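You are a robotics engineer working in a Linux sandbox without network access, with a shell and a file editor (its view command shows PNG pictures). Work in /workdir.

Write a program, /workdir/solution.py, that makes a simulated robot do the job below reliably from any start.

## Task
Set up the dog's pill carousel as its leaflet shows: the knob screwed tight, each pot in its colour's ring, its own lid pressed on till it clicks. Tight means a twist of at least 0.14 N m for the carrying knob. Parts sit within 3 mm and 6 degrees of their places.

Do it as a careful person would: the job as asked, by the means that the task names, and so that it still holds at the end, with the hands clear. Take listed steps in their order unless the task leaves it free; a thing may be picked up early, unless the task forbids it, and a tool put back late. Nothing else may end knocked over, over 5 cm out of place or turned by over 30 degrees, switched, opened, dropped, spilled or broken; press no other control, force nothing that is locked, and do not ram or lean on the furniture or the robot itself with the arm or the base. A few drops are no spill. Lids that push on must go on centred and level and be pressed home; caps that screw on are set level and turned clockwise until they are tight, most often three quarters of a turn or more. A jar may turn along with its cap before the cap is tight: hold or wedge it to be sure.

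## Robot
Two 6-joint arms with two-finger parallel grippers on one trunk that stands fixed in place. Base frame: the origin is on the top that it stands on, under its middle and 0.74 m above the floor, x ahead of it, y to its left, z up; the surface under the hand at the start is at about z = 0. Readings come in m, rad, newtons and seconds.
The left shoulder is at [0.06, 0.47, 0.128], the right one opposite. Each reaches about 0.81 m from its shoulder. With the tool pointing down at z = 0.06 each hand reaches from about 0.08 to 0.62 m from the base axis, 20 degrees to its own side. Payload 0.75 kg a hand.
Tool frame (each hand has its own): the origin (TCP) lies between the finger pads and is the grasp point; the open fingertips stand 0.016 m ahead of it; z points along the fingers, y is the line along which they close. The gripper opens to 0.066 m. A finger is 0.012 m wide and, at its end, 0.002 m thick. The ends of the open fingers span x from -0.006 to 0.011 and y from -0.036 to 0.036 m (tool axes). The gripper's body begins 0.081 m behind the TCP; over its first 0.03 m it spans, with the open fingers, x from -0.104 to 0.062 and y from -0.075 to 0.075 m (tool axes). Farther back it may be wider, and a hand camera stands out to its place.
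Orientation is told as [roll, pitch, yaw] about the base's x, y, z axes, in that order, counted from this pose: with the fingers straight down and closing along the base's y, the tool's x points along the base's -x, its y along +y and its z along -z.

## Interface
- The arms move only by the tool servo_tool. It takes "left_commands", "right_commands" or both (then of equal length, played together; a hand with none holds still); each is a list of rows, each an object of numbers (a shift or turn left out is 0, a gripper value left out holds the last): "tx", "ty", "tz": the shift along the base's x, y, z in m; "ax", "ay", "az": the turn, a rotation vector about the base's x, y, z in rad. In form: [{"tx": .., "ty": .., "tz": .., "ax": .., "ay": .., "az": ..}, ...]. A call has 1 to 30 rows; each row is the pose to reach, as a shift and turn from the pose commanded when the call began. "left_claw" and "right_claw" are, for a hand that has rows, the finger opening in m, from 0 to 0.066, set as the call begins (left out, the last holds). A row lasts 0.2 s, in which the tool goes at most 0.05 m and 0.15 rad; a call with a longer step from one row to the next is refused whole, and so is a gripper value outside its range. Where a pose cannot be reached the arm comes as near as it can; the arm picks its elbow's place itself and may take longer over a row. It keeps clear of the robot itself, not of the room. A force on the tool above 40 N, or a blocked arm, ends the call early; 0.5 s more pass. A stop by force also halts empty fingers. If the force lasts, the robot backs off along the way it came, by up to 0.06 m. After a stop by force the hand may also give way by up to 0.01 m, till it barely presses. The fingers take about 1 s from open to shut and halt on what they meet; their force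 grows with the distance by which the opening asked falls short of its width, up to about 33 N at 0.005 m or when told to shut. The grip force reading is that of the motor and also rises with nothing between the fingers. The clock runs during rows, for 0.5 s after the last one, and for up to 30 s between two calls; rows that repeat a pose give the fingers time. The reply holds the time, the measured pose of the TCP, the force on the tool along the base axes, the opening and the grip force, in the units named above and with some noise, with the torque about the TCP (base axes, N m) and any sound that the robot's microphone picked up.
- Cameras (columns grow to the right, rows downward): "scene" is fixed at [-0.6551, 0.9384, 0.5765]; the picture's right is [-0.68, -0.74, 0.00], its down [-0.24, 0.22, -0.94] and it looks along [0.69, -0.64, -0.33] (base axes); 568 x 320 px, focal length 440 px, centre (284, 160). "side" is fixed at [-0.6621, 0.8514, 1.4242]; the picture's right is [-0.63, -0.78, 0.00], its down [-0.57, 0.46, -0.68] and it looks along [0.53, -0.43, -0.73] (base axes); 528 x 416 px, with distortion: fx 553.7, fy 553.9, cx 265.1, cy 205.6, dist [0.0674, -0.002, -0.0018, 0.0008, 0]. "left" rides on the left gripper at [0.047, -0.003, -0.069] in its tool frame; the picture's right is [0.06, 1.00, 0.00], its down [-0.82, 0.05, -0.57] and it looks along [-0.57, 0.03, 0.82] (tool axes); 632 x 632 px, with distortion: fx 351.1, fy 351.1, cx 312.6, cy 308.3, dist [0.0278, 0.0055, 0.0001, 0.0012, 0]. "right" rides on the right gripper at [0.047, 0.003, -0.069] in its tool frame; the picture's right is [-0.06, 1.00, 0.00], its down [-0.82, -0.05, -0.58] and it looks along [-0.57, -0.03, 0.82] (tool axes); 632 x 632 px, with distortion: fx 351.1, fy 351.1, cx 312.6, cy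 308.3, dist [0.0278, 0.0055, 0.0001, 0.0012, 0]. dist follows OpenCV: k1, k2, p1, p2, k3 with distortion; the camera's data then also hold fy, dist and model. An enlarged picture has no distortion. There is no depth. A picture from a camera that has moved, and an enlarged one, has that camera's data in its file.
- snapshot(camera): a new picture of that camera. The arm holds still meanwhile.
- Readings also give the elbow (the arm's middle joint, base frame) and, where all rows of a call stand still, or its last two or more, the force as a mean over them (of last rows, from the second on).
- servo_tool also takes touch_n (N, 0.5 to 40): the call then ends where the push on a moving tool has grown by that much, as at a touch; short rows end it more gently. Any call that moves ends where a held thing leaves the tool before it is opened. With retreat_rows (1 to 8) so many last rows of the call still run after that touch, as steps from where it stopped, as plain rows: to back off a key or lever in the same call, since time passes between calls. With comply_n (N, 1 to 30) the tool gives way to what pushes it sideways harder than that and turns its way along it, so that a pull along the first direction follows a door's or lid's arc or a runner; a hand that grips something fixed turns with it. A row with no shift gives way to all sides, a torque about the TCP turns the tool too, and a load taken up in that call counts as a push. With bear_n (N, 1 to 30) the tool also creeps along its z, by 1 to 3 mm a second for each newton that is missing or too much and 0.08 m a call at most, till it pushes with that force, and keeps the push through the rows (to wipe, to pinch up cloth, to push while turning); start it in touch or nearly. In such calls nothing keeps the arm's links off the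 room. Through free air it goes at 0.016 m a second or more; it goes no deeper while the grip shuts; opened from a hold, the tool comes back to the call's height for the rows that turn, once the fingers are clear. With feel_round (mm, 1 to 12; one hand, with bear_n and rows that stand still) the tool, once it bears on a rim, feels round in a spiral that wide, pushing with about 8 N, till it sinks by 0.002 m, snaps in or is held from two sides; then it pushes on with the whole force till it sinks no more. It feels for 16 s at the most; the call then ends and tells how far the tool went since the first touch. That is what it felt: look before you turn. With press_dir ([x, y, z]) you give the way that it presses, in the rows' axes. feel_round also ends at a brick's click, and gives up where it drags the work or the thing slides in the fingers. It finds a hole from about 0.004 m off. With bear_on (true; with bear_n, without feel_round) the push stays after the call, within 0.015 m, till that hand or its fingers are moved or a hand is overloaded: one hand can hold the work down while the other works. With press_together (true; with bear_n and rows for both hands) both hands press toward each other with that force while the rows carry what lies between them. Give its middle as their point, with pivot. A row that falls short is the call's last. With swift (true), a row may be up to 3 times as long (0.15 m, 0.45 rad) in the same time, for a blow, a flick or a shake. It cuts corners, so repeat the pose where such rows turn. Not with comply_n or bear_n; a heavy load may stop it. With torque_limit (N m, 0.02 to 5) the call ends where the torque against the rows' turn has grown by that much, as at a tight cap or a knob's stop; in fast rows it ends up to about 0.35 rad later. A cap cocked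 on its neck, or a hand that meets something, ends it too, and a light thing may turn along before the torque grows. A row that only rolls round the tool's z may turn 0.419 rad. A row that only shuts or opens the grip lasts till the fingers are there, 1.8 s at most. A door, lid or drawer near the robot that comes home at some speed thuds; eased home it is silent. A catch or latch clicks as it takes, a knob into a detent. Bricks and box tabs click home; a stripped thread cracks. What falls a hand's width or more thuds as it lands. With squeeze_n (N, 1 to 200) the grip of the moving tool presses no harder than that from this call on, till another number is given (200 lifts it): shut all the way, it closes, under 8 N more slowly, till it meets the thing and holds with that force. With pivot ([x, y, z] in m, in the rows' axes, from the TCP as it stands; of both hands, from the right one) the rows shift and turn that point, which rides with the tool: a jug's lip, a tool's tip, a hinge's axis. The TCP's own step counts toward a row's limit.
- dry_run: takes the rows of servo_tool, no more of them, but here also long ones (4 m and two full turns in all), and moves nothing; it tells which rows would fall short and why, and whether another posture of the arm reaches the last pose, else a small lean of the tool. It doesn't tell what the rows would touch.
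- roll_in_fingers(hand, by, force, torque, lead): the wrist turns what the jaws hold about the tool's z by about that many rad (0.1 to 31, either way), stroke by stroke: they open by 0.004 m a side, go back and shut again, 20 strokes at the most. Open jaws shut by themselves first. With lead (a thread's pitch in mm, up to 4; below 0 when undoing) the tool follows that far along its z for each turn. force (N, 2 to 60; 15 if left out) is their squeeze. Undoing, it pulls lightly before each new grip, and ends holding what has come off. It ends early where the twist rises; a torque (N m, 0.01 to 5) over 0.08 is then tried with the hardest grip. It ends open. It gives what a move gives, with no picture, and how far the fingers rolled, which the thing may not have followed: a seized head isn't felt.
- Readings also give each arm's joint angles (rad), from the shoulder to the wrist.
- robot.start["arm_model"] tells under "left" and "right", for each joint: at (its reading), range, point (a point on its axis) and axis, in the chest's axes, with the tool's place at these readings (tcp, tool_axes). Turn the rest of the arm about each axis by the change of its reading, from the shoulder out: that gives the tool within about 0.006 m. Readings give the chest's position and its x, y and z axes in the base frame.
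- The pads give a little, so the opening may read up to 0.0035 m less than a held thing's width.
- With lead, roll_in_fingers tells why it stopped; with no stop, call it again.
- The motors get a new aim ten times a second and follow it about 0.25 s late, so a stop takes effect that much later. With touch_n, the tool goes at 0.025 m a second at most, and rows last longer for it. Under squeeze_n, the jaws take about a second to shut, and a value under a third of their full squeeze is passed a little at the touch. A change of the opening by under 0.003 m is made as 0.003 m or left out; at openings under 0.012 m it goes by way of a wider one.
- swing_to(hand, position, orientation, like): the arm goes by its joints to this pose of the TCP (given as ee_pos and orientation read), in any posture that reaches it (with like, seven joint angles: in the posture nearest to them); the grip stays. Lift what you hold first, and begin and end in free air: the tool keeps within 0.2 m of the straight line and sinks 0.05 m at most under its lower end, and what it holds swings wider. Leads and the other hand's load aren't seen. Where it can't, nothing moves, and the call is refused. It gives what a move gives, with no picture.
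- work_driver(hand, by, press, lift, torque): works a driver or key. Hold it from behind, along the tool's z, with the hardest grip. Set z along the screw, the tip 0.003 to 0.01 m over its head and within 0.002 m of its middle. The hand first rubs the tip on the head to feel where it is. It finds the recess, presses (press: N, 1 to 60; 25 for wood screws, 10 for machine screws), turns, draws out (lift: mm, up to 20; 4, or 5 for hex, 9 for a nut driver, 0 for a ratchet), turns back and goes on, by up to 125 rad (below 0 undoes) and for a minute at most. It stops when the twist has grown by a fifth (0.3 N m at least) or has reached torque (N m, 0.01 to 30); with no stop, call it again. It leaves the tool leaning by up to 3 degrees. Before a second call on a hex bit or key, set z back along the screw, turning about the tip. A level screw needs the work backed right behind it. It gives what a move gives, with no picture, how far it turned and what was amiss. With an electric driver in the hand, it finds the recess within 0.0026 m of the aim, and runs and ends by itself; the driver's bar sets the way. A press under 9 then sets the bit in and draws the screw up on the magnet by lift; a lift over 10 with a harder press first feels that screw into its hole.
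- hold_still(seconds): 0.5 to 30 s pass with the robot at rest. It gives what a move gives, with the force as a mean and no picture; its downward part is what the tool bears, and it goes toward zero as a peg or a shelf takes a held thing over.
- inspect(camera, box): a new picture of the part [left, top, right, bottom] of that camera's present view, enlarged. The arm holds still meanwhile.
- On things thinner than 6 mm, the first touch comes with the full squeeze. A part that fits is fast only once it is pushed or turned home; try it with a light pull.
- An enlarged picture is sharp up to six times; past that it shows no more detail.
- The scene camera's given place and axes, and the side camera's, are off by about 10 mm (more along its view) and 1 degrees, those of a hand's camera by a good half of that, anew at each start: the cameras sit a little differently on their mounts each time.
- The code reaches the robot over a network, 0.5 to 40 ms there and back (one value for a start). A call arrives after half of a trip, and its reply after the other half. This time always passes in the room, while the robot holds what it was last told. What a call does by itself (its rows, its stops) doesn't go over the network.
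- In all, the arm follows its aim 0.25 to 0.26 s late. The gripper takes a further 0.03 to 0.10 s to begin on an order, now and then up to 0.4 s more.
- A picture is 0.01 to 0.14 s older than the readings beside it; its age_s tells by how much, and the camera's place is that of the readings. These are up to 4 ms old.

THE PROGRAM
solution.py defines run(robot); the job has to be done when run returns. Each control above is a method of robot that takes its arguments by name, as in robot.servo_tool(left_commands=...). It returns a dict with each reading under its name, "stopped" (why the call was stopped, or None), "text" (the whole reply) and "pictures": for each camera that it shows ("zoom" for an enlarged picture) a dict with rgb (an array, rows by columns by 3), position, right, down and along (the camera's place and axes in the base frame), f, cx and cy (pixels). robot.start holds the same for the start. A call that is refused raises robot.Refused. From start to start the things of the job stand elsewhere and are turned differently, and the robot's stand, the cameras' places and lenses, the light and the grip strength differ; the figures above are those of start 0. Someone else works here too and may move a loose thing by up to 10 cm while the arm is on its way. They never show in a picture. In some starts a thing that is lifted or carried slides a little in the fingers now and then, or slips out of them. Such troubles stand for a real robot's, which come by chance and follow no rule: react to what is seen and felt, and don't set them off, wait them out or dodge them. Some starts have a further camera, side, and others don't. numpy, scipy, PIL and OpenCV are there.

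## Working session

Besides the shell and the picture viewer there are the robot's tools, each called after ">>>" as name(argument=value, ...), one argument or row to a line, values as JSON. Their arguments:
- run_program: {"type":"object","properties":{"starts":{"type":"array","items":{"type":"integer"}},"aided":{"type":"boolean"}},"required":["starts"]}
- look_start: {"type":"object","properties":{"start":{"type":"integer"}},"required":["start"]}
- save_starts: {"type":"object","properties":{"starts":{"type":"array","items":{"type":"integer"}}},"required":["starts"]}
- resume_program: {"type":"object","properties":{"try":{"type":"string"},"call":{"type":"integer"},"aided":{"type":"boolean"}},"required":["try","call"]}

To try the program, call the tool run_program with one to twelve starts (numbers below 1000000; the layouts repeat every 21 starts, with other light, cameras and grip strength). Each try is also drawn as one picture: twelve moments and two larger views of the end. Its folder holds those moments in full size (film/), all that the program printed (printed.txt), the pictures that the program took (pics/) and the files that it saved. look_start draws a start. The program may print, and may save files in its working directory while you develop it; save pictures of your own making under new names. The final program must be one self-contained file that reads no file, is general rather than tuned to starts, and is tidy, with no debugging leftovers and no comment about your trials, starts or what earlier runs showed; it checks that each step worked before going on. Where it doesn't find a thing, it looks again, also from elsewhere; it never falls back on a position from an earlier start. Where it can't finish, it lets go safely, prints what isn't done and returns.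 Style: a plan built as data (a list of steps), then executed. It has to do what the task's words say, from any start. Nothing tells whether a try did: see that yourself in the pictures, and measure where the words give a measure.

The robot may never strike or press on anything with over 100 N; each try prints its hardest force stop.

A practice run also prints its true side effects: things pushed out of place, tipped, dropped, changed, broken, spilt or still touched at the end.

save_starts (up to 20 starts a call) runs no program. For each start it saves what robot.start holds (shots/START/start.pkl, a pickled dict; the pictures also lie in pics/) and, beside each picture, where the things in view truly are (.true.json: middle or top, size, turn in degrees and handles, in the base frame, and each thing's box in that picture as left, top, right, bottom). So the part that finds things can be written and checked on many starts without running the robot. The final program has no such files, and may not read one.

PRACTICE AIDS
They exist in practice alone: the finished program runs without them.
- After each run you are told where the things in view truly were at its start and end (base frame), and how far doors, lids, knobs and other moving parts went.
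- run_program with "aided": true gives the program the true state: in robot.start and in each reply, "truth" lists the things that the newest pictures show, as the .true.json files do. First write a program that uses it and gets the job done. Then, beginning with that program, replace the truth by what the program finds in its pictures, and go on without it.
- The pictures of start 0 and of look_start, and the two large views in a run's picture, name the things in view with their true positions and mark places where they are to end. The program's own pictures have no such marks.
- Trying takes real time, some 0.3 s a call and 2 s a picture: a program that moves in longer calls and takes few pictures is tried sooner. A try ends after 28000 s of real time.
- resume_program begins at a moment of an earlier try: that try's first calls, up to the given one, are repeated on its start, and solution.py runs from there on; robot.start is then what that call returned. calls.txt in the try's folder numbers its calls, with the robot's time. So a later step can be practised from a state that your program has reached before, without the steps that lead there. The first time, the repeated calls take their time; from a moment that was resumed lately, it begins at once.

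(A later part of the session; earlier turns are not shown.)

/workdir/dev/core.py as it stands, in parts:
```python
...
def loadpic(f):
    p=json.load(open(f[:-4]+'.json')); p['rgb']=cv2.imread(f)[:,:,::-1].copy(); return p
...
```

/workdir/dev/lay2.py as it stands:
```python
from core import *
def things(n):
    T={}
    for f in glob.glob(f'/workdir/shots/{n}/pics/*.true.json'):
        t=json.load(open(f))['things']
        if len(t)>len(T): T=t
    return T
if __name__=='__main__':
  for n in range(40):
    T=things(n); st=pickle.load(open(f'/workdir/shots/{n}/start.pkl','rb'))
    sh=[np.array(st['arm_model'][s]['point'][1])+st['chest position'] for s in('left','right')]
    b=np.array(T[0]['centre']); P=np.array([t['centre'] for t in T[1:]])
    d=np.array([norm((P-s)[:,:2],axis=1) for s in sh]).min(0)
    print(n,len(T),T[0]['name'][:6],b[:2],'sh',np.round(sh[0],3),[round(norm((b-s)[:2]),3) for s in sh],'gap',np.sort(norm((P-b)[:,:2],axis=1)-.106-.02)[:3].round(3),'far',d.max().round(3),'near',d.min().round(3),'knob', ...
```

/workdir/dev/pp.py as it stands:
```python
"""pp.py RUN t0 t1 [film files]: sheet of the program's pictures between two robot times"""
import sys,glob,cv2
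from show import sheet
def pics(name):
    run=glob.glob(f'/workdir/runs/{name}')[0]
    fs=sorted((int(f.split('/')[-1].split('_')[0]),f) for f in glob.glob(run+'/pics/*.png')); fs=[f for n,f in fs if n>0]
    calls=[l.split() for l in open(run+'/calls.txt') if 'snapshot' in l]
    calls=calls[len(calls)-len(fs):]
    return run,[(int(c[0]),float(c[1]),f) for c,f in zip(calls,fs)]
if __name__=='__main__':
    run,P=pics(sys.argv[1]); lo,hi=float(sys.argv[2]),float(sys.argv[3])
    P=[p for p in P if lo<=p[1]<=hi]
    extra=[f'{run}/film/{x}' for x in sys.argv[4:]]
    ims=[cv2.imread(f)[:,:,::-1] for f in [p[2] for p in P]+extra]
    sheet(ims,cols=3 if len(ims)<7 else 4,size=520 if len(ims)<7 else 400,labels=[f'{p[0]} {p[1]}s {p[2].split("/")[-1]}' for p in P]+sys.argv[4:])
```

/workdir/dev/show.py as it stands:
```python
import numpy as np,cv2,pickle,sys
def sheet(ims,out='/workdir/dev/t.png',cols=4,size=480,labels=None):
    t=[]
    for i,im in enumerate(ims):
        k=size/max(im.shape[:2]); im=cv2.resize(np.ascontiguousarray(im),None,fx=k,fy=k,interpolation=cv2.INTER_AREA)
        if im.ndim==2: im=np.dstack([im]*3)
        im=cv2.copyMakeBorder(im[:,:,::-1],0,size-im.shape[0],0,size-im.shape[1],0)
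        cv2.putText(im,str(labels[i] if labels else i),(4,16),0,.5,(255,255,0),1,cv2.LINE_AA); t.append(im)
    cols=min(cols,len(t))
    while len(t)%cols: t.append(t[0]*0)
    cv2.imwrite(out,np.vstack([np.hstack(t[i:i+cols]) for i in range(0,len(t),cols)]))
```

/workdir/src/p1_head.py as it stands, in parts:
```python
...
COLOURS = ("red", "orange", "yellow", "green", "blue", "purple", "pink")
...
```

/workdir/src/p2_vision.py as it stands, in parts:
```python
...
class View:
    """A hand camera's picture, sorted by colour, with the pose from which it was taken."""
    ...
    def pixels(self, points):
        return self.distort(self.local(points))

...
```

```bash
cd /workdir/runs; grep -B7 '!!.*passed' 021_start24/out.txt | cut -c1-200; grep -A5 'knob relay' 021_start24/out.txt | cut -c1-210 | head -14; grep -A40 'purple pot direct' 021_start24/out.txt | cut -c1-120 | head -24;  grep -A40 'purple lid direct' 021_start24/out.txt | cut -c1-120 | head -32
```

```text
the knob relay right 0.41 lean 1.72 at [ 0.219 -0.524  0.018] to [ 0.347 -0.424  0.025] q [[-0.32, -0.18, 2.5, 0.08, 0.93, 0.52], [0.08, 0.23, 2.08, 0.15, 0.84, 1.46]] t 279.6
  refit 0.93 181 [ 0.1 -0.9  0.3 -8.3  0.7  0. ]
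  refit 0.92 181 [ 0.   0.6 -0.2  7.6  0.7  0. ]
  at grip [  3.2   7.  -48.9 -11.7 -18.8 -17.2]
TROUBLE set the knob on its stud the fingers missed the knob 292.4
  ideal right 0.85
the red pot direct right 0.85 lean -0.0 at [0.126 0.04  0.017] to [ 0.388 -0.068  0.052] q [[1.44, 0.86, 1.03, 0.0, 1.25, 0.05], [0.89, 0.85, 0.99, 0.0, 1.31, -2.11]] t 292.4
  !! right 297.6 None stopped in row 12 (right hand): the force on the tool passed its limit at 62 N (the readings are from after the stop); the commanded pose is now the measured one
--
  refit 1.0 118 [-0.3  1.  -0.1 -1.1 -1.6 -0. ]
  refit 0.95 161 [ 0.3 -0.3  0.  -2.4 -0.4 -0. ]
  at grip [ 1.8 -0.   1.   1.9  5.   0.5]
  refit 1.0 98 [-0.4 -0.1  0.2  0.3 -0.1  0. ]
  held 0.95 0.99 99 [ 0.  -0.  -0.2 -2.4 -1.5 -0. ] 0.0341
  held 0.11 0.9 97 [-0.5  0.1 -2.3 -2.2  5.2  0. ] 0.0338
  SLID
  !! left 579.0 None stopped in row 2 (left hand): the force on the tool passed its limit at 44 N (the readings are from after the stop); the commanded pose is now the measured one
--
the green pot relay left 0.0 lean -0.0 at [0.398 0.213 0.017] to [ 0.14  -0.032  0.032] q [[-0.65, 0.58, 1.52, 0.0, 1.04, 0.05], [-1.41, 0.83, 1.08, 0.0, 1.23, -0.02]] t 595.6
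  refit 0.74 117 [ 0.4  0.4 -0.6 -0.7 -1.1 -0. ]
  refit 0.78 161 [-0.   0.  -0.  -2.3 -1.  -0. ]
  at grip [-0.2  0.3  0.3 -3.4 -1.7  2.4]
  refit 0.89 102 [ 0.4  0.6  0.1  0.5 -0.9 -0. ]
  held 0.96 0.97 102 [-0.   0.   0.1 -2.4  2.7  0. ] 0.0348
  held 0.86 0.86 102 [ 0.  -0.1 -0.  -1.3 -2.1  0. ] 0.0348
  !! left 654.2 None stopped in row 2 (left hand): the force on the tool passed its limit at 46 N (the readings are from after the stop); the commanded pose is now the measured one
the knob relay right 0.45 lean 1.72 at [ 0.217 -0.526  0.017] to [ 0.347 -0.424  0.025] q [[-0.33, -0.19, 2.51, 0.07, 0.92, 0.52], [0.08, 0.23, 2.08, 0.15, 0.84, 1.46]] t 172.1
  refit 0.94 187 [ 0.8  1.1  0.7 -8.   2.3 -0. ]
  refit 0.93 187 [ 0.3  0.6 -0.6  3.4  1.9 -0. ]
  at grip [ -0.    1.2 -47.   -1.3  -7.8 -21.5]
TROUBLE set the knob on its stud the fingers missed the knob 199.0
  found base [ 0.33  -0.069  0.   ] 0.71
the knob relay right 0.43 lean 1.72 at [ 0.219 -0.524  0.018] to [ 0.347 -0.424  0.025] q [[-0.32, -0.18, 2.5, 0.08, 0.92, 0.53], [0.08, 0.23, 2.08, 0.15, 0.84, 1.46]] t 209.4
  refit 0.9 183 [-0.5 -0.9  0.6  0.4  0.8  0. ]
  refit 0.92 185 [ 0.6  0.8 -0.5  1.3  1.4  0. ]
  at grip [  1.2   4.5 -47.   -9.7 -25.5 -26.7]
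TROUBLE set the knob on its stud the fingers missed the knob 222.3
  found base [ 0.33 -0.07 -0.  ] 0.7
the knob relay right 0.42 lean 1.72 at [ 0.218 -0.524  0.018] to [ 0.347 -0.424  0.025] q [[-0.32, -0.18, 2.5, 0.08, 0.93, 0.52], [0.08, 0.23, 2.08, 0.15, 0.84, 1.46]] t 232.7
  refit 0.93 181 [-0.4 -0.3  0.5 -1.1  0.6  0. ]
the purple pot direct left 0.77 lean -0.0 at [0.341 0.125 0.017] to [ 0.315 -0.014  0.052] q [[-0.89, 0.64, 1.42, 0.0, 1
  refit 0.62 110 [ 0.5  0.1 -0.8 -1.8  0.2 -0. ]
  refit 0.63 165 [ 0.2 -0.4  0.8 -1.  -0.2  0. ]
  at grip [ 1.  -0.9  1.   4.8  5.9  1.9]
  refit 0.77 102 [-0.2 -0.8  0.1 -1.   1.2  0. ]
  held 0.76 0.75 101 [-0.1 -0.1 -0.1 -0.4  3.5  0. ] 0.0346
  held 0.6 0.72 60 [ -0.2  -0.3   0.    0.  -12.    0. ] 0.0346
  base 0.69 521 [ 0.2 -0.1  0.3 -0.  -0.1 -0.8]
  over [ 0.2 -0.1 25.2]
  held 0.82 0.89 45 [-0.1 -0.1 -0.   0.3 -8.8  0. ] 0.0346
  base 0.61 537 [-0.1 -0.2 -0.4  0.5  0.1  0.5]
  over [-0.  -0.4 15.4]
  enter [ 0.6 -0.1  5.6] [1.7, -2.5, 0.6]
  rest [ 1.2 -0.8 -0. ] [0.0, 1.0, 9.3]
  base 0.72 594 [-0.1  0.2  0.7 -0.   1.1 -0.2]
  seat the purple pot 0.82 60 [ 0.5  0.1  0.4 -2.8  5.5 -0. ]
  ideal right 0.93
the pink pot direct left 1.71 lean -0.16 at [0.424 0.099 0.016] to [ 0.367 -0.023  0.054] q [[-0.79, 0.77, 1.21, -0.02, 
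  refit 0.73 124 [-0.5  1.5 -1.  -2.  -1.4 -0. ]
  refit 0.8 162 [ 0.7 -0.7  1.  -1.  -0.5 -0. ]
  at grip [ 0.4  0.8  0.2  1.4  0.5 -1.9]
  refit 0.79 107 [ 0.5 -1.   0.2  0.2  0.1  0. ]
  held 0.63 0.64 108 [-0.1 -0.  -0.1  0.3 11.3 -0. ] 0.0348
  held 0.56 0.57 71 [ 0.  -0.  -0.   0.3 -4.3  0. ] 0.0348
the purple lid direct right 0.61 lean -0.0 at [ 0.137 -0.14   0.007] to [ 0.314 -0.013  0.063] q [[1.34, 0.37, 1.9, 0.0,
  refit 0.79 122 [ 0.1  0.2 -0.3  0.1  0.5  0. ]
  refit 0.78 162 [-0.1  0.2  0.1  0.2  0.6  0. ]
  at grip [-0.6  0.2 -0.5 -0.8 -1.6 -4.6]
  refit 0.87 113 [ 0.5  0.2  0.3  0.1  0.1 -0. ]
  held 0.89 0.92 113 [ 0.  -0.  -0.1 -3.2  0.6  0. ] 0.0408
  held 0.55 0.66 75 [  0.1   0.1  -0.4   0.4 -51.6  -0. ] 0.0408
  base 0.61 426 [ 0.1  0.2  0.2  0.4 -1.  -1.5]
  over [ 0.2  2.2 20.6]
  held 0.64 0.79 72 [ 0.3  1.1 -1.3 -1.9 33.  -0. ] 0.0408
  base 0.55 451 [-0.2 -0.2 -0.1 -0.2  0.1  0.5]
  over [ 0.3 -0.  11.5]
  enter [0.1 0.7 8.1] [1.5, 1.8, 6.3]
  rest [-0.1  1.6  7.5] [-1.1, -4.6, 2.6]
  felt [-2.2  0.8  1.9] [2.9, 0.4, 6.1]
  rest [-2.1  1.2  1.9] [0.1, -4.1, 8.0]
  press 12 [-0.2 -0.5 -0.4] [3.5, 2.7, 12.0] [0.24, -0.09, 0.03]
  press 16 [-0.3  0.3 -2. ] [-1.1, -2.4, 13.1] [0.13, 0.08, 0.01]
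  press 20 [-0.4 -1.1 -3.8] [3.0, 2.7, 17.7] [0.07, 0.0, -0.03]
  !! right 1010.4 snap None
  press 24 [-0.  -1.3 -5. ] [1.2, -1.0, 19.4] [0.12, 0.11, 0.05]
  base 0.47 449 [ 0.  -0.1  0.  -1.9  1.1  1.1]
  seat the purple lid 0.02 80 [ 0.5 -0.9 -0.5  7.1  6.2  0. ]
TROUBLE press the purple lid on the purple lid is not in its place 1015.9
  found base [ 0.33  -0.069  0.001] 0.38
TROUBLE press the purple lid on the purple lid is not to be seen 1065.7
  found base [ 0.33 -0.07 -0.  ] 0.37
TROUBLE press the purple lid on the purple lid is not to be seen 1122.2
  found base [ 0.33  -0.069 -0.   ] 0.38
TROUBLE press the purple lid on the purple lid is not to be seen 1179.2
  found base [ 0.33 -0.07 -0.  ] 0.36
TROUBLE press the purple lid on the purple lid is not to be seen 1234.4
```

```bash
cd /workdir/dev; python - <<'EOF'
from pp import *
ims=[];L=[]
for r,lo,hi in (('021_start23',604,607),('021_start24',995,1020),('021_start24',185,199)):
    run,P=pics(r)
    for c,t,f in P:
        if lo<=t<=hi: ims.append(cv2.imread(f)[:,:,::-1]); L.append(f'{r[-2:]} {c} {t} {f[-13:]}')
sheet(ims,cols=3,size=520,labels=L)
EOF
awk '$2>232 && $2<237' ../runs/021_start23/calls.txt | cut -c1-400
```

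```text
119 232.3 s servo_tool
120 232.3 s snapshot
121 233.6 s servo_tool
122 234.6 s servo_tool
123 235.5 s servo_tool
124 236.4 s servo_tool
```

View /workdir/dev/t.png

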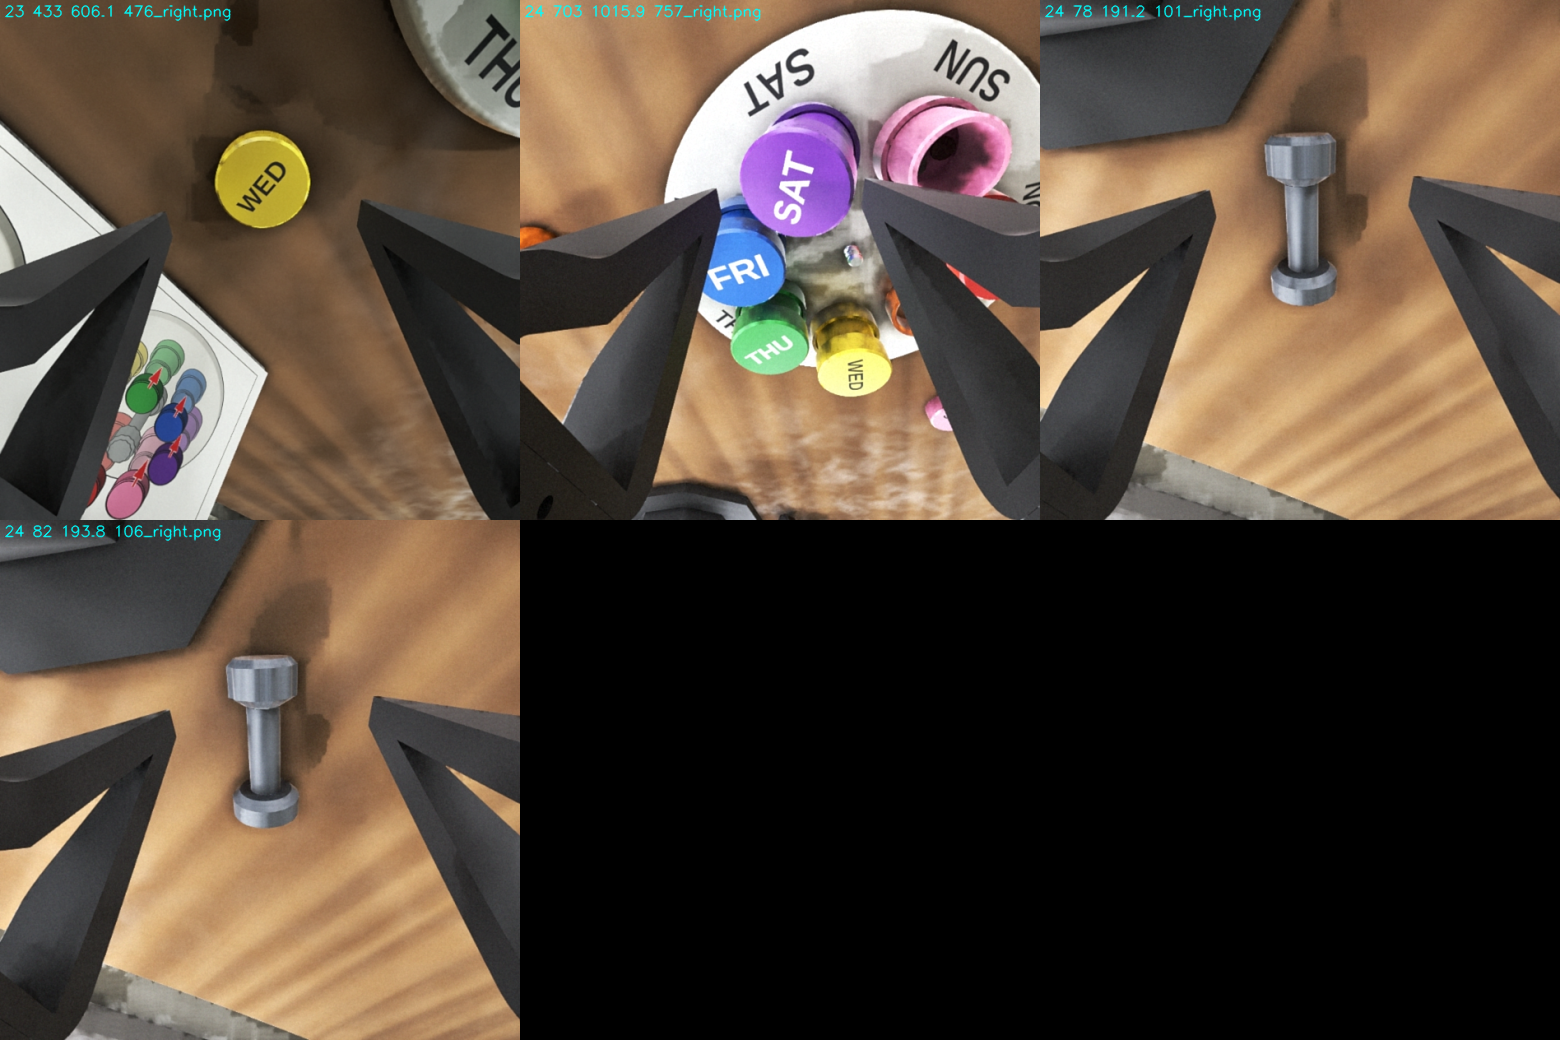

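```bash
cd /workdir/runs; grep -B8 -A12 'held thing left' 021_start26/out.txt | cut -c1-170 | head -34; sed -n 20p 021_start26/out.txt | cut -c400-900; echo; sed -n '21,200p' 021_start27/out.txt | grep -v 'refit\|at grip' | cut -c1-150 | head -90
```

```text
  seat the green lid 0.84 88 [  0.6  -0.1   0.5 -17.1  -5.   -0. ]
  ideal left 0.47
the blue lid direct right 0.99 lean 0.08 at [ 0.348 -0.21   0.006] to [0.279 0.047 0.064] q [[0.73, 0.55, 1.62, 0.0, 1.05, 0.03], [1.15, 0.97, 0.72, 0.06, 1.4, 2.28]] t 9
  refit 0.89 125 [-0.   0.1  0.1  0.7  0.2 -0. ]
  refit 0.93 175 [0.1 0.  0.3 0.1 0.2 0. ]
  at grip [-0.5  0.3  0.3  1.5 -4.7  0.1]
  refit 0.97 122 [ 0.7 -0.6 -0.3  0.2  0.7  0. ]
  held 0.98 0.98 122 [ 0.  -0.  -0.1 -0.4 -1.3 -0. ] 0.0412
  !! right 950.4 None stopped in row 5 (right hand): the held thing left the tool; the commanded pose is now the measured one
TROUBLE press the blue lid on the right arm was stopped: stopped in row 5 (right hand): the held thing left the tool; the commanded pose is now the measured one 950.4
  found base [0.33  0.019 0.   ] 0.42
  found the blue lid [ 0.34  -0.204  0.006] 0.93
  ideal left 0.47
the blue lid direct right 1.0 lean 0.08 at [ 0.34  -0.204  0.006] to [0.279 0.048 0.064] q [[0.76, 0.55, 1.63, 0.01, 1.04, 0.06], [1.15, 0.98, 0.71, 0.06, 1.4, 2.28]] t 9
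  refit 0.95 129 [ 0.8  0.4  0.1  0.3  0.2 -0. ]
  refit 0.92 175 [-1.  -0.3 -0.4  0.2  0.8  0. ]
  at grip [-0.2  0.7 -0.3 -1.1  1.9 -0.2]
  refit 0.98 123 [ 0.8 -0.3  0.7  0.3 -0.5  0. ]
  held 0.91 0.97 123 [  0.1   0.   -0.4   0.  -11.6   0. ] 0.0414
  held 0.69 0.67 85 [  0.1   0.1  -0.4   1.  -10.    0. ] 0.0414
  base 0.6 398 [ 0.7  0.  -0.3 -1.2 -1.8  4.5]
  over [-1.1  0.3 20.3]
'the yellow lid', [0.237, -0.156, 0.006]), ('the green lid', [0.345, -0.353, 0.006]), ('the blue lid', [0.348, -0.21, 0.006]), ('the purple lid', [0.448, -0.155, 0.006]), ('the pink lid', None), ('the knob', [0.504, -0.367, 0.016])]

[ 0.3231 -0.0642  0.    ] [('the red pot', [0.42, 0.225, 0.017]), ('the orange pot', [0.402, 0.301, 0.017]), ('the yellow pot', [0.193, 0.295, 0.017])
the knob relay right 0.11 lean -1.0 at [ 0.141 -0.168  0.017] to [0.147 0.026 0.072] q [[0.92, 0.09, 2.44, 1.19, 0.51, 1.19], [1.06, 0.8, 1.34, 1.08, 
  held 0.82 0.84 204 [ 0.5  0.  -0.   2.6 -1.3  0. ] 0.0299
  held 0.79 0.81 203 [  0.3   0.   -0.    3.4 -12.    0. ] 0.0299
  down [ 0.  -0.7  0.1  2.3 -2.6 -0.2] [1.2, -1.0, 3.4]
  ideal right 0.0
the knob direct right 0.0 lean -0.0 at [0.14  0.03  0.039] to [ 0.323 -0.064  0.097] q [[1.41, 0.78, 1.03, 0.0, 1.34, 0.01], [1.0, 0.68, 1.13, 0.0, 1.
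  held 0.84 0.87 111 [-0.1 -0.1  0.2 -2.4 12.6 -0. ] 0.0292
  !! right 236.6 None stopped in row 5 (right hand): the held thing left the tool; the commanded pose is now the measured one
TROUBLE set the knob on its stud the right arm was stopped: stopped in row 5 (right hand): the held thing left the tool; the commanded pose is now the
  found base [ 0.323 -0.064 -0.   ] 0.77
  found the knob [0.127 0.057 0.017] 0.89
the knob relay left 0.12 lean -1.0 at [0.127 0.057 0.017] to [ 0.088 -0.057  0.072] q [[-1.71, 0.39, 2.01, 0.99, 0.61, 1.36], [-1.19, 0.9, 1.15, -1.04
  held 0.78 0.79 206 [ -0.5  -0.1   0.    3.3 -19.1   0. ] 0.0292
  route 6 0.002 [0.    0.009] [[-1.71, 0.34, 1.99, 0.89, 0.65, 1.47], [-1.19, 0.85, 1.13, -1.03, 1.38, 1.93]]
  held 0.64 0.75 207 [ -0.9  -0.1   0.1  -0.6 -27.4   0. ] 0.0292
  down [ -1.1   0.8  -0.2  -2.3 -12.1  -0.3] [0.0, -0.4, 3.8]
  ideal right 0.0
the knob direct right 0.0 lean -0.0 at [ 0.079 -0.059  0.039] to [ 0.323 -0.064  0.097] q [[1.52, 0.47, 1.53, 0.0, 1.14, -0.39], [1.0, 0.68, 1.13, 0.0
  held 0.67 0.76 111 [-0.1  0.1 -0.5 -1.5  6.  -0. ] 0.0292
  held 0.76 0.8 111 [-0.   0.2 -0.8  0.3  0.1  0. ] 0.0292
  base 0.76 622 [-0.1 -0.2 -0.3  4.9  0.1 -0.3]
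  over [-0.   0.6 23.6]
  held 0.63 0.63 112 [-0.   0.4 -0.6  2.8  3.4 -0. ] 0.0292
  base 0.73 659 [-0.1  0.3  0.2  0.7  0.4  0.1]
  over [ 0.  -0.1 15.8]
  enter [-0.5  0.5  7.8] [1.4, 0.7, 6.8]
  rest [-0.5  0.5  7.8] [-1.1, -0.9, 7.2]
  turn 2.66 [-0.2, 1.2, 5.1] [-0.12, 0.02, 0.09] lift 6.8
  base 0.82 739 [ 0.5  0.7 -0.1 -1.2 -5.  -0. ]
  seat the knob 0.32 131 [-1.9  0.7  7.  16.1 19.6 -0. ]
  base 0.77 743 [ 0.2 -0.4  0.1 -2.1  0.7  0.6]
  seat the knob 0.42 126 [  0.6  -1.2   6.6 -14.   -9.4  -0. ]
  base 0.79 747 [ 0.2  0.1  0.2 -0.3 -0.4 -0.5]
  seat the knob 0.59 164 [ 0.7 -1.3  6.1 -8.9 -5.6 -0. ]
  turn 1.49 [-0.9, 1.0, 0.1] [0.23, -0.12, 0.1] lift 5.3
  turn 2.66 [-1.3, 0.4, -1.9] [0.1, -0.22, 0.04] lift 5.1
  base 0.77 746 [ -0.9  -1.2  -0.1   0.4  -0.  -22.5]
  seat the knob 0.55 172 [ 0.7 -1.4  4.8 -9.3 -2.4  0. ]
  turn 1.48 [-0.2, -1.3, 0.4] [0.32, -0.15, 0.04] lift 4.0
  turn 2.66 [0.1, -0.4, 0.0] [-0.01, 0.0, 0.1] lift 3.8
  base 0.75 757 [-0.3 -0.   0.  -0.6  0.3 -0.1]
  seat the knob 0.56 172 [  0.8  -1.3   4.4 -14.   -9.9   0. ]
  turn 1.48 [0.4, 1.1, 0.7] [0.37, -0.06, 0.02] lift 3.5
  turn 2.66 [1.4, 2.1, 1.6] [0.05, 0.14, 0.05] lift 3.3
  base 0.77 760 [ 0.2  0.1 -0.2 -0.1  0.1 -0.3]
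  seat the knob 0.59 171 [ 0.6 -1.4  2.6 -7.3 -4.5  0. ]
  turn 1.49 [-0.9, 1.2, -0.7] [0.36, -0.1, 0.07] lift 1.8
  turn 2.66 [-0.2, 2.5, -0.2] [0.05, -0.1, 0.1] lift 1.6
  base 0.79 768 [-0.3 -0.1  0.2  0.3  0.8  0.7]
  seat the knob 0.6 174 [ 0.9 -1.4  1.7 -7.9 -5.9  0. ]
  turn -0.92 [-0.8, -1.9, 1.6] [0.24, -0.22, 0.08] lift 1.3
  turn 0.89 [-1.3, -1.5, 0.8] [0.36, 0.15, 0.07] lift 1.0
  turn 2.67 [-1.9, -1.2, 3.2] [0.0, 0.09, 0.08] lift 0.6
  base 0.76 772 [ 0.3  0.1 -0.  -0.  -1.3 -1. ]
  seat the knob 0.63 175 [ 0.5 -1.   0.9 -4.3 -1.5  0. ]
  turn -0.9 [-4.1, -5.1, 0.0] [0.26, -0.29, 0.1] lift 0.6
  turn 0.9 [-5.7, -5.3, 0.7] [0.34, 0.08, 0.07] lift 0.2
  turn 2.67 [0.8, 2.6, 0.8] [-0.12, -0.05, 0.09] lift -0.1
  base 0.76 793 [ -1.2  -1.1  -0.1   0.1   0.1 -17.4]
  seat the knob 0.54 173 [  0.5  -1.1   0.2 -11.5  -4.    0. ]
  turn -0.91 [-0.5, -1.8, 1.6] [0.19, -0.4, 0.13] lift -0.1
  !! right 514.7 None stopped in row 21 (right hand): the torque grew by the amount asked; the commanded pose is now the measured one
  turn 0.28 [0.1, 1.3, 0.8] [-0.12, -0.11, -0.3] lift -0.4
  turn 0.28 [0.4, 0.8, 0.3] [-0.14, -0.11, -0.13] lift -0.4
  turn 0.28 [1.5, 0.4, 0.3] [-0.11, -0.06, 0.3] lift -0.4
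  turn 0.3 [0.2, 0.5, -0.1] [-0.12, -0.01, 0.34] lift -0.4
  turn 0.31 [0.6, 0.0, 0.0] [-0.07, 0.01, 0.52] lift -0.4
  base 0.79 784 [-0.7 -0.4 -0.3  3.2  3.4  0.6]
  seat the knob 0.22 137 [-0.1  0.1 -1.  -5.6  0.2 -0. ]
TROUBLE screw the knob tight the knob is not in its place 522.1
  found base [ 0.321 -0.062 -0.   ] 0.74
```

```bash
cd /workdir/dev; python - <<'EOF'
from pp import *
from core import *
run,P=pics('021_start26')
t0=[l for l in open(run+'/out.txt') if 'pink lid is not' in l][0].split()[-1]; print(t0)
ims=[];L=[]
for c,t,f in P:
    if not 120<t<175 and not float(t0)-50<t<float(t0): continue
    v=View(loadpic(f)); px=v.pixels(np.array([[0.17,-0.275,0.012]]))[0]
    if (px>50).all() and (px<580).all():
        x,y=px.astype(int); ims.append((v.image[y-50:y+50,x-50:x+50]*255).astype(np.uint8)); L.append(f'{c} {t}')
        hsv=cv2.cvtColor(v.image,cv2.COLOR_RGB2HSV)[y-50:y+50,x-50:x+50]; m=((hsv[...,0]>300)|(hsv[...,0]<10))&(hsv[...,2]>.4)
        if m.any(): print(f,m.sum(),np.percentile(hsv[m]*[1,1,1],[10,50,90],axis=0).round(2).T.tolist())
sheet(ims,cols=4,size=300,labels=L)
EOF
```

```text
1104.4
/workdir/runs/021_start26/pics/083_right.png 2044 [[301.71, 306.42, 335.81], [0.15, 0.16, 0.27], [0.62, 0.99, 1.0]]
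/workdir/runs/021_start26/pics/085_right.png 1649 [[317.72, 320.08, 334.74], [0.21, 0.23, 0.31], [0.62, 0.99, 1.0]]
/workdir/runs/021_start26/pics/733_left.png 1026 [[325.95, 332.28, 345.45], [0.16, 0.24, 0.51], [0.49, 0.87, 1.0]]
/workdir/runs/021_start26/pics/735_left.png 1143 [[328.15, 336.14, 345.97], [0.17, 0.27, 0.51], [0.48, 0.82, 1.0]]
/workdir/runs/021_start26/pics/751_left.png 1004 [[330.19, 334.56, 346.23], [0.19, 0.24, 0.51], [0.48, 0.81, 0.98]]
/workdir/runs/021_start26/pics/771_right.png 1876 [[320.96, 323.3, 340.21], [0.21, 0.22, 0.32], [0.58, 0.97, 0.99]]
```

View /workdir/dev/t.png

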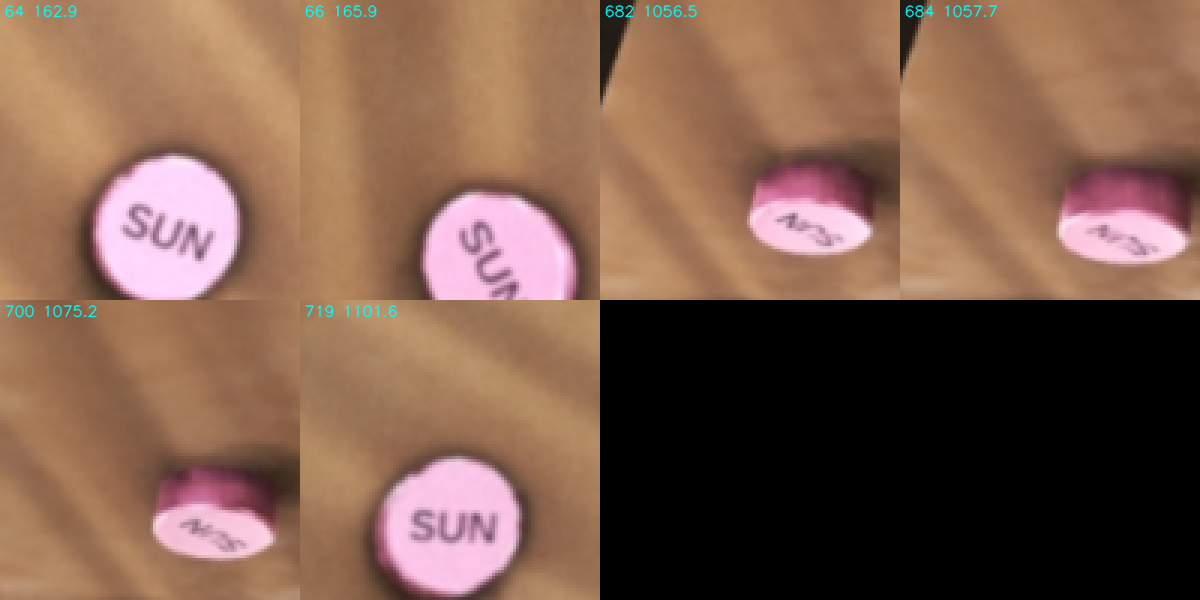

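>>> save_starts(
  starts=[40,41,42,43,44,45,46,47,48,49,50,51,52,53,54,55,56,57,58,59],
)

```text
shots/40: start.pkl, pics/000_scene.true.json, pics/000_right.true.json, pics/000_left.true.json, pics/000_side.true.json
shots/41: start.pkl, pics/000_scene.true.json, pics/000_right.true.json, pics/000_left.true.json, pics/000_side.true.json
shots/42: start.pkl, pics/000_scene.true.json, pics/000_right.true.json, pics/000_left.true.json, pics/000_side.true.json
shots/43: start.pkl, pics/000_scene.true.json, pics/000_right.true.json, pics/000_left.true.json, pics/000_side.true.json
shots/44: start.pkl, pics/000_scene.true.json, pics/000_right.true.json, pics/000_left.true.json, pics/000_side.true.json
shots/45: start.pkl, pics/000_scene.true.json, pics/000_right.true.json, pics/000_left.true.json, pics/000_side.true.json
shots/46: start.pkl, pics/000_scene.true.json, pics/000_right.true.json, pics/000_left.true.json, pics/000_side.true.json
shots/47: start.pkl, pics/000_scene.true.json, pics/000_right.true.json, pics/000_left.true.json, pics/000_side.true.json
shots/48: start.pkl, pics/000_scene.true.json, pics/000_right.true.json, pics/000_left.true.json, pics/000_side.true.json
shots/49: start.pkl, pics/000_scene.true.json, pics/000_right.true.json, pics/000_left.true.json, pics/000_side.true.json
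shots/50: start.pkl, pics/000_scene.true.json, pics/000_right.true.json, pics/000_left.true.json, pics/000_side.true.json
shots/51: start.pkl, pics/000_scene.true.json, pics/000_right.true.json, pics/000_left.true.json, pics/000_side.true.json
shots/52: start.pkl, pics/000_scene.true.json, pics/000_right.true.json, pics/000_left.true.json, pics/000_side.true.json
shots/53: start.pkl, pics/000_scene.true.json, pics/000_right.true.json, pics/000_left.true.json, pics/000_side.true.json
shots/54: start.pkl, pics/000_scene.true.json, pics/000_right.true.json, pics/000_left.true.json, pics/000_side.true.json
shots/55: start.pkl, pics/000_scene.true.json, pics/000_right.true.json, pics/000_left.true.json, pics/000_side.true.json
shots/56: start.pkl, pics/000_scene.true.json, pics/000_right.true.json, pics/000_left.true.json, pics/000_side.true.json
shots/57: start.pkl, pics/000_scene.true.json, pics/000_right.true.json, pics/000_left.true.json, pics/000_side.true.json
shots/58: start.pkl, pics/000_scene.true.json, pics/000_right.true.json, pics/000_left.true.json, pics/000_side.true.json
shots/59: start.pkl, pics/000_scene.true.json, pics/000_right.true.json, pics/000_left.true.json, pics/000_side.true.json
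```

```bash
cd /workdir; cat dev/colstat.py | head -40; ls shots/39/pics; python -c "
import json; t=json.load(open('shots/39/pics/000_right.true.json')); print({k:v for k,v in t.items() if k!='things'}); print(len(t['things'])); [print(x) for x in t['things'][:3]]"
```

```text
import json,pickle,numpy as np,cv2
names='red orange yellow green blue purple pink'.split()
W=900;H=500
im=np.full((H*2,W*2,3),255,np.uint8)
cols=[(0,0,255),(0,128,255),(0,200,220),(0,160,0),(255,80,0),(160,0,120),(200,130,255),(60,60,60),(128,128,0)]
from collections import defaultdict
st=defaultdict(list)
for s in range(40):
    d=pickle.load(open(f'../shots/{s}/start.pkl','rb'))
    allt=None
    for c in('side','scene'):
        t=json.load(open(f'../shots/{s}/pics/000_{c}.true.json'))['things']
        if len(t)==16: allt=t
    if allt is None: continue
    for c in('left','right'):
        rgb=d['pictures'][c]['rgb']; hsv=cv2.cvtColor(cv2.GaussianBlur(rgb,(0,0),.8).astype(np.float32)/255,cv2.COLOR_RGB2HSV)
        for t in json.load(open(f'../shots/{s}/pics/000_{c}.true.json'))['things']:
            k=[i for i,a in enumerate(allt) if a['centre']==t['centre']][0]
            if not 1<=k<=14 or 'box' not in t: continue
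            l,tp,r,b=t['box']
            if l<=0 or tp<=0 or r>=631 or b>=260: continue
            yy,xx=np.mgrid[:632,:632]; rr=np.hypot((xx-(l+r)/2)/((r-l)/2),(yy-(tp+b)/2)/((b-tp)/2))
            for m,kk in((rr<.7,(k-1)%7),((rr>1.15)&(rr<1.8),7)):
                px=hsv[m]; px=px[np.random.choice(len(px),60)]
                st[(kk,'pot' if k<8 else 'lid')].append(px)
                for h,sat,v in px:
                    h=(h+60)%360
                    cv2.circle(im,(int(h*5),int(H-sat*H)),0,cols[kk],-1)
                    if h<130: cv2.circle(im,(int(h*6.9),int(2*H-v*H)),0,cols[kk],-1)
                    if kk in(1,7) and 70<h<100: cv2.circle(im,(int(W+sat*W*.98),int(2*H-v*H)),0,cols[kk],-1)
cv2.imwrite('t.png',im)
for k in sorted(st):
    px=np.vstack(st[k]); px[:,0]=(px[:,0]+60)%360-60
    print(k,len(st[k]),'H',np.percentile(px[:,0],[10,50,90]).round(),'S',np.percentile(px[:,1],[10,50,90]).round(2),'V',np.percentile(px[:,2],[10,50,90]).round(2))
000_left.json
000_left.png
000_left.true.json
000_right.json
000_right.png
000_right.true.json
000_scene.json
000_scene.png
000_scene.true.json
000_side.json
000_side.png
000_side.true.json
{'time_s': 0.0}
16
{'name': 'pill carousel base', 'centre': [0.443, -0.054, 0.016], 'size': [0.212, 0.212, 0.032], 'yaw': 91.0, 'tilt': 0, 'foot_top_z': [0.0, 0.032], 'box': [548, 34, 646, 265]}
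{'name': 'day pot', 'centre': [0.249, 0.136, 0.017], 'size': [0.036, 0.036, 0.034], 'yaw': -116.0, 'tilt': 0, 'foot_top_z': [0.0, 0.034]}
{'name': 'day pot', 'centre': [0.2, -0.087, 0.017], 'size': [0.036, 0.036, 0.034], 'yaw': 15.0, 'tilt': 0, 'foot_top_z': [0.0, 0.034]}
```

>>> save_starts(
  starts=[60,61,62,63,64,65,66,67,68,69,70,71,72,73,74,75,76,77,78,79],
)

```text
shots/60: start.pkl, pics/000_scene.true.json, pics/000_right.true.json, pics/000_left.true.json, pics/000_side.true.json
shots/61: start.pkl, pics/000_scene.true.json, pics/000_right.true.json, pics/000_left.true.json, pics/000_side.true.json
shots/62: start.pkl, pics/000_scene.true.json, pics/000_right.true.json, pics/000_left.true.json, pics/000_side.true.json
shots/63: start.pkl, pics/000_scene.true.json, pics/000_right.true.json, pics/000_left.true.json, pics/000_side.true.json
shots/64: start.pkl, pics/000_scene.true.json, pics/000_right.true.json, pics/000_left.true.json, pics/000_side.true.json
shots/65: start.pkl, pics/000_scene.true.json, pics/000_right.true.json, pics/000_left.true.json, pics/000_side.true.json
shots/66: start.pkl, pics/000_scene.true.json, pics/000_right.true.json, pics/000_left.true.json, pics/000_side.true.json
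shots/67: start.pkl, pics/000_scene.true.json, pics/000_right.true.json, pics/000_left.true.json, pics/000_side.true.json
shots/68: start.pkl, pics/000_scene.true.json, pics/000_right.true.json, pics/000_left.true.json, pics/000_side.true.json
shots/69: start.pkl, pics/000_scene.true.json, pics/000_right.true.json, pics/000_left.true.json, pics/000_side.true.json
shots/70: start.pkl, pics/000_scene.true.json, pics/000_right.true.json, pics/000_left.true.json, pics/000_side.true.json
shots/71: start.pkl, pics/000_scene.true.json, pics/000_right.true.json, pics/000_left.true.json, pics/000_side.true.json
shots/72: start.pkl, pics/000_scene.true.json, pics/000_right.true.json, pics/000_left.true.json, pics/000_side.true.json
shots/73: start.pkl, pics/000_scene.true.json, pics/000_right.true.json, pics/000_left.true.json, pics/000_side.true.json
shots/74: start.pkl, pics/000_scene.true.json, pics/000_right.true.json, pics/000_left.true.json, pics/000_side.true.json
shots/75: start.pkl, pics/000_scene.true.json, pics/000_right.true.json, pics/000_left.true.json, pics/000_side.true.json
shots/76: start.pkl, pics/000_scene.true.json, pics/000_right.true.json, pics/000_left.true.json, pics/000_side.true.json
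shots/77: start.pkl, pics/000_scene.true.json, pics/000_right.true.json, pics/000_left.true.json, pics/000_side.true.json
shots/78: start.pkl, pics/000_scene.true.json, pics/000_right.true.json, pics/000_left.true.json, pics/000_side.true.json
shots/79: start.pkl, pics/000_scene.true.json, pics/000_right.true.json, pics/000_left.true.json, pics/000_side.true.json
```

>>> save_starts(
  starts=[80,81,82,83,84,85,86,87,88,89,90,91,92,93,94,95,96,97,98,99],
)

```text
shots/80: start.pkl, pics/000_scene.true.json, pics/000_right.true.json, pics/000_left.true.json, pics/000_side.true.json
shots/81: start.pkl, pics/000_scene.true.json, pics/000_right.true.json, pics/000_left.true.json, pics/000_side.true.json
shots/82: start.pkl, pics/000_scene.true.json, pics/000_right.true.json, pics/000_left.true.json, pics/000_side.true.json
shots/83: start.pkl, pics/000_scene.true.json, pics/000_right.true.json, pics/000_left.true.json, pics/000_side.true.json
shots/84: start.pkl, pics/000_scene.true.json, pics/000_right.true.json, pics/000_left.true.json, pics/000_side.true.json
shots/85: start.pkl, pics/000_scene.true.json, pics/000_right.true.json, pics/000_left.true.json, pics/000_side.true.json
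shots/86: start.pkl, pics/000_scene.true.json, pics/000_right.true.json, pics/000_left.true.json, pics/000_side.true.json
shots/87: start.pkl, pics/000_scene.true.json, pics/000_right.true.json, pics/000_left.true.json, pics/000_side.true.json
shots/88: start.pkl, pics/000_scene.true.json, pics/000_right.true.json, pics/000_left.true.json, pics/000_side.true.json
shots/89: start.pkl, pics/000_scene.true.json, pics/000_right.true.json, pics/000_left.true.json, pics/000_side.true.json
shots/90: start.pkl, pics/000_scene.true.json, pics/000_right.true.json, pics/000_left.true.json, pics/000_side.true.json
shots/91: start.pkl, pics/000_scene.true.json, pics/000_right.true.json, pics/000_left.true.json, pics/000_side.true.json
shots/92: start.pkl, pics/000_scene.true.json, pics/000_right.true.json, pics/000_left.true.json, pics/000_side.true.json
shots/93: start.pkl, pics/000_scene.true.json, pics/000_right.true.json, pics/000_left.true.json, pics/000_side.true.json
shots/94: start.pkl, pics/000_scene.true.json, pics/000_right.true.json, pics/000_left.true.json, pics/000_side.true.json
shots/95: start.pkl, pics/000_scene.true.json, pics/000_right.true.json, pics/000_left.true.json, pics/000_side.true.json
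shots/96: start.pkl, pics/000_scene.true.json, pics/000_right.true.json, pics/000_left.true.json, pics/000_side.true.json
shots/97: start.pkl, pics/000_scene.true.json, pics/000_right.true.json, pics/000_left.true.json, pics/000_side.true.json
shots/98: start.pkl, pics/000_scene.true.json, pics/000_right.true.json, pics/000_left.true.json, pics/000_side.true.json
shots/99: start.pkl, pics/000_scene.true.json, pics/000_right.true.json, pics/000_left.true.json, pics/000_side.true.json
```

```bash
cd /workdir/dev; cat > crops.py <<'EOF'
"""crops of every part that the hand cameras show at the starts -> crops.pkl"""
from core import *
from lay2 import things
out=[]
for n in range(100):
    T=things(n)
    if len(T)!=16: print(n,len(T)); continue
    d=pickle.load(open(f'../shots/{n}/start.pkl','rb'))
    for c in('left','right'):
        for t in json.load(open(f'../shots/{n}/pics/000_{c}.true.json'))['things']:
            k=[i for i,a in enumerate(T) if a['centre']==t['centre']][0]
            if k==0 or 'box' not in t: continue
            l,tp,r,b=t['box']
            if l<=8 or tp<=8 or r>=623 or b>=623: continue
            x=(l+r)/2; 
            if b>225 and abs(x-312)>105+(b-225)*-0.0+max(0,b-225)*0.42-(r-l)/2 and b<560: continue
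            if b>520: continue
            key=('knob','grey') if k==15 else (('pot','lid')[k>7],COLOURS[(k-1)%7])
            out.append((n,c,key,t['box'],t['centre']))
pickle.dump(out,open('crops.pkl','wb'))
from collections import Counter
print(Counter(o[2] for o in out))
EOF
python crops.py; cat > crops2.py <<'EOF'
from core import *
C=pickle.load(open('crops.pkl','rb')); rows=[]
for key in [(k,c) for c in('pink','orange','yellow','red','purple') for k in('lid','pot')]:
    items=[]
    for n,c,k,box,_ in C:
        if k!=key: continue
        im=cv2.imread(f'../shots/{n}/pics/000_{c}.png'); l,t,r,b=box
        crop=cv2.resize(im[t-6:b+6,l-6:r+6],(64,64),interpolation=cv2.INTER_AREA)
        hsv=cv2.cvtColor(crop[18:46,18:46].astype(np.float32)/255,cv2.COLOR_BGR2HSV).reshape(-1,3); hsv[:,0]=(hsv[:,0]+120)%360-120
        m=hsv[:,2]>np.percentile(hsv[:,2],50)
        if not m.any(): m[:]=True
        items.append((np.median(hsv[m],axis=0),crop,n))
    items.sort(key=lambda i:i[0][2]-i[0][1]*.3)
    A=np.array([i[0] for i in items]); print(key,len(A),np.percentile(A,[0,10,50,90,100],axis=0).T.round(2).tolist())
    sel=[items[i] for i in np.unique(np.r_[np.linspace(0,len(items)-1,16).astype(int),np.arange(max(len(items)-8,0),len(items))])]
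    row=np.hstack([s[1] for s in sel]); rows.append(np.pad(row,((0,2),(0,64*24-row.shape[1]),(0,0))))
cv2.imwrite('t.png',np.vstack(rows))
EOF
python crops2.py
```

```text
Counter({('lid', 'blue'): 66, ('lid', 'orange'): 61, ('knob', 'grey'): 49, ('lid', 'red'): 48, ('lid', 'green'): 40, ('pot', 'pink'): 36, ('lid', 'pink'): 35, ('pot', 'red'): 32, ('lid', 'purple'): 32, ('pot', 'green'): 28, ('lid', 'yellow'): 27, ('pot', 'blue'): 26, ('pot', 'purple'): 25, ('pot', 'orange'): 22, ('pot', 'yellow'): 22})
('lid', 'pink') 35 [[-41.54, -36.91, -29.33, -23.71, -15.6], [0.23, 0.28, 0.37, 0.41, 0.46], [0.72, 0.78, 0.87, 0.98, 1.0]]
('pot', 'pink') 36 [[-37.18, -34.24, -25.4, -18.29, -13.11], [0.29, 0.33, 0.38, 0.46, 0.49], [0.33, 0.4, 0.81, 0.94, 0.99]]
('lid', 'orange') 61 [[19.74, 21.18, 23.16, 26.96, 32.49], [0.74, 0.77, 0.81, 0.82, 0.84], [0.69, 0.75, 0.85, 0.95, 1.0]]
('pot', 'orange') 22 [[16.36, 20.12, 24.14, 26.97, 28.44], [0.65, 0.7, 0.84, 0.86, 0.87], [0.11, 0.5, 0.81, 0.9, 0.99]]
('lid', 'yellow') 27 [[42.31, 48.41, 50.06, 53.33, 54.94], [0.62, 0.74, 0.76, 0.78, 0.79], [0.3, 0.71, 0.83, 0.94, 1.0]]
('pot', 'yellow') 22 [[41.25, 44.13, 49.22, 51.17, 52.14], [0.64, 0.68, 0.77, 0.81, 0.83], [0.09, 0.2, 0.74, 0.91, 1.0]]
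('lid', 'red') 48 [[-3.0, -1.67, 1.74, 5.24, 7.5], [0.2, 0.24, 0.29, 0.39, 0.78], [0.47, 0.69, 0.8, 0.91, 0.96]]
('pot', 'red') 32 [[0.0, 0.0, 1.72, 3.65, 7.0], [0.47, 0.6, 0.78, 0.84, 0.86], [0.06, 0.09, 0.44, 0.75, 0.89]]
('lid', 'purple') 32 [[-109.41, -104.44, -94.58, -74.28, -63.08], [0.13, 0.17, 0.2, 0.26, 0.29], [0.58, 0.66, 0.77, 0.86, 0.93]]
('pot', 'purple') 25 [[-97.14, -94.23, -90.0, -78.15, -67.5], [0.43, 0.47, 0.63, 0.68, 0.69], [0.06, 0.08, 0.18, 0.55, 0.59]]
```

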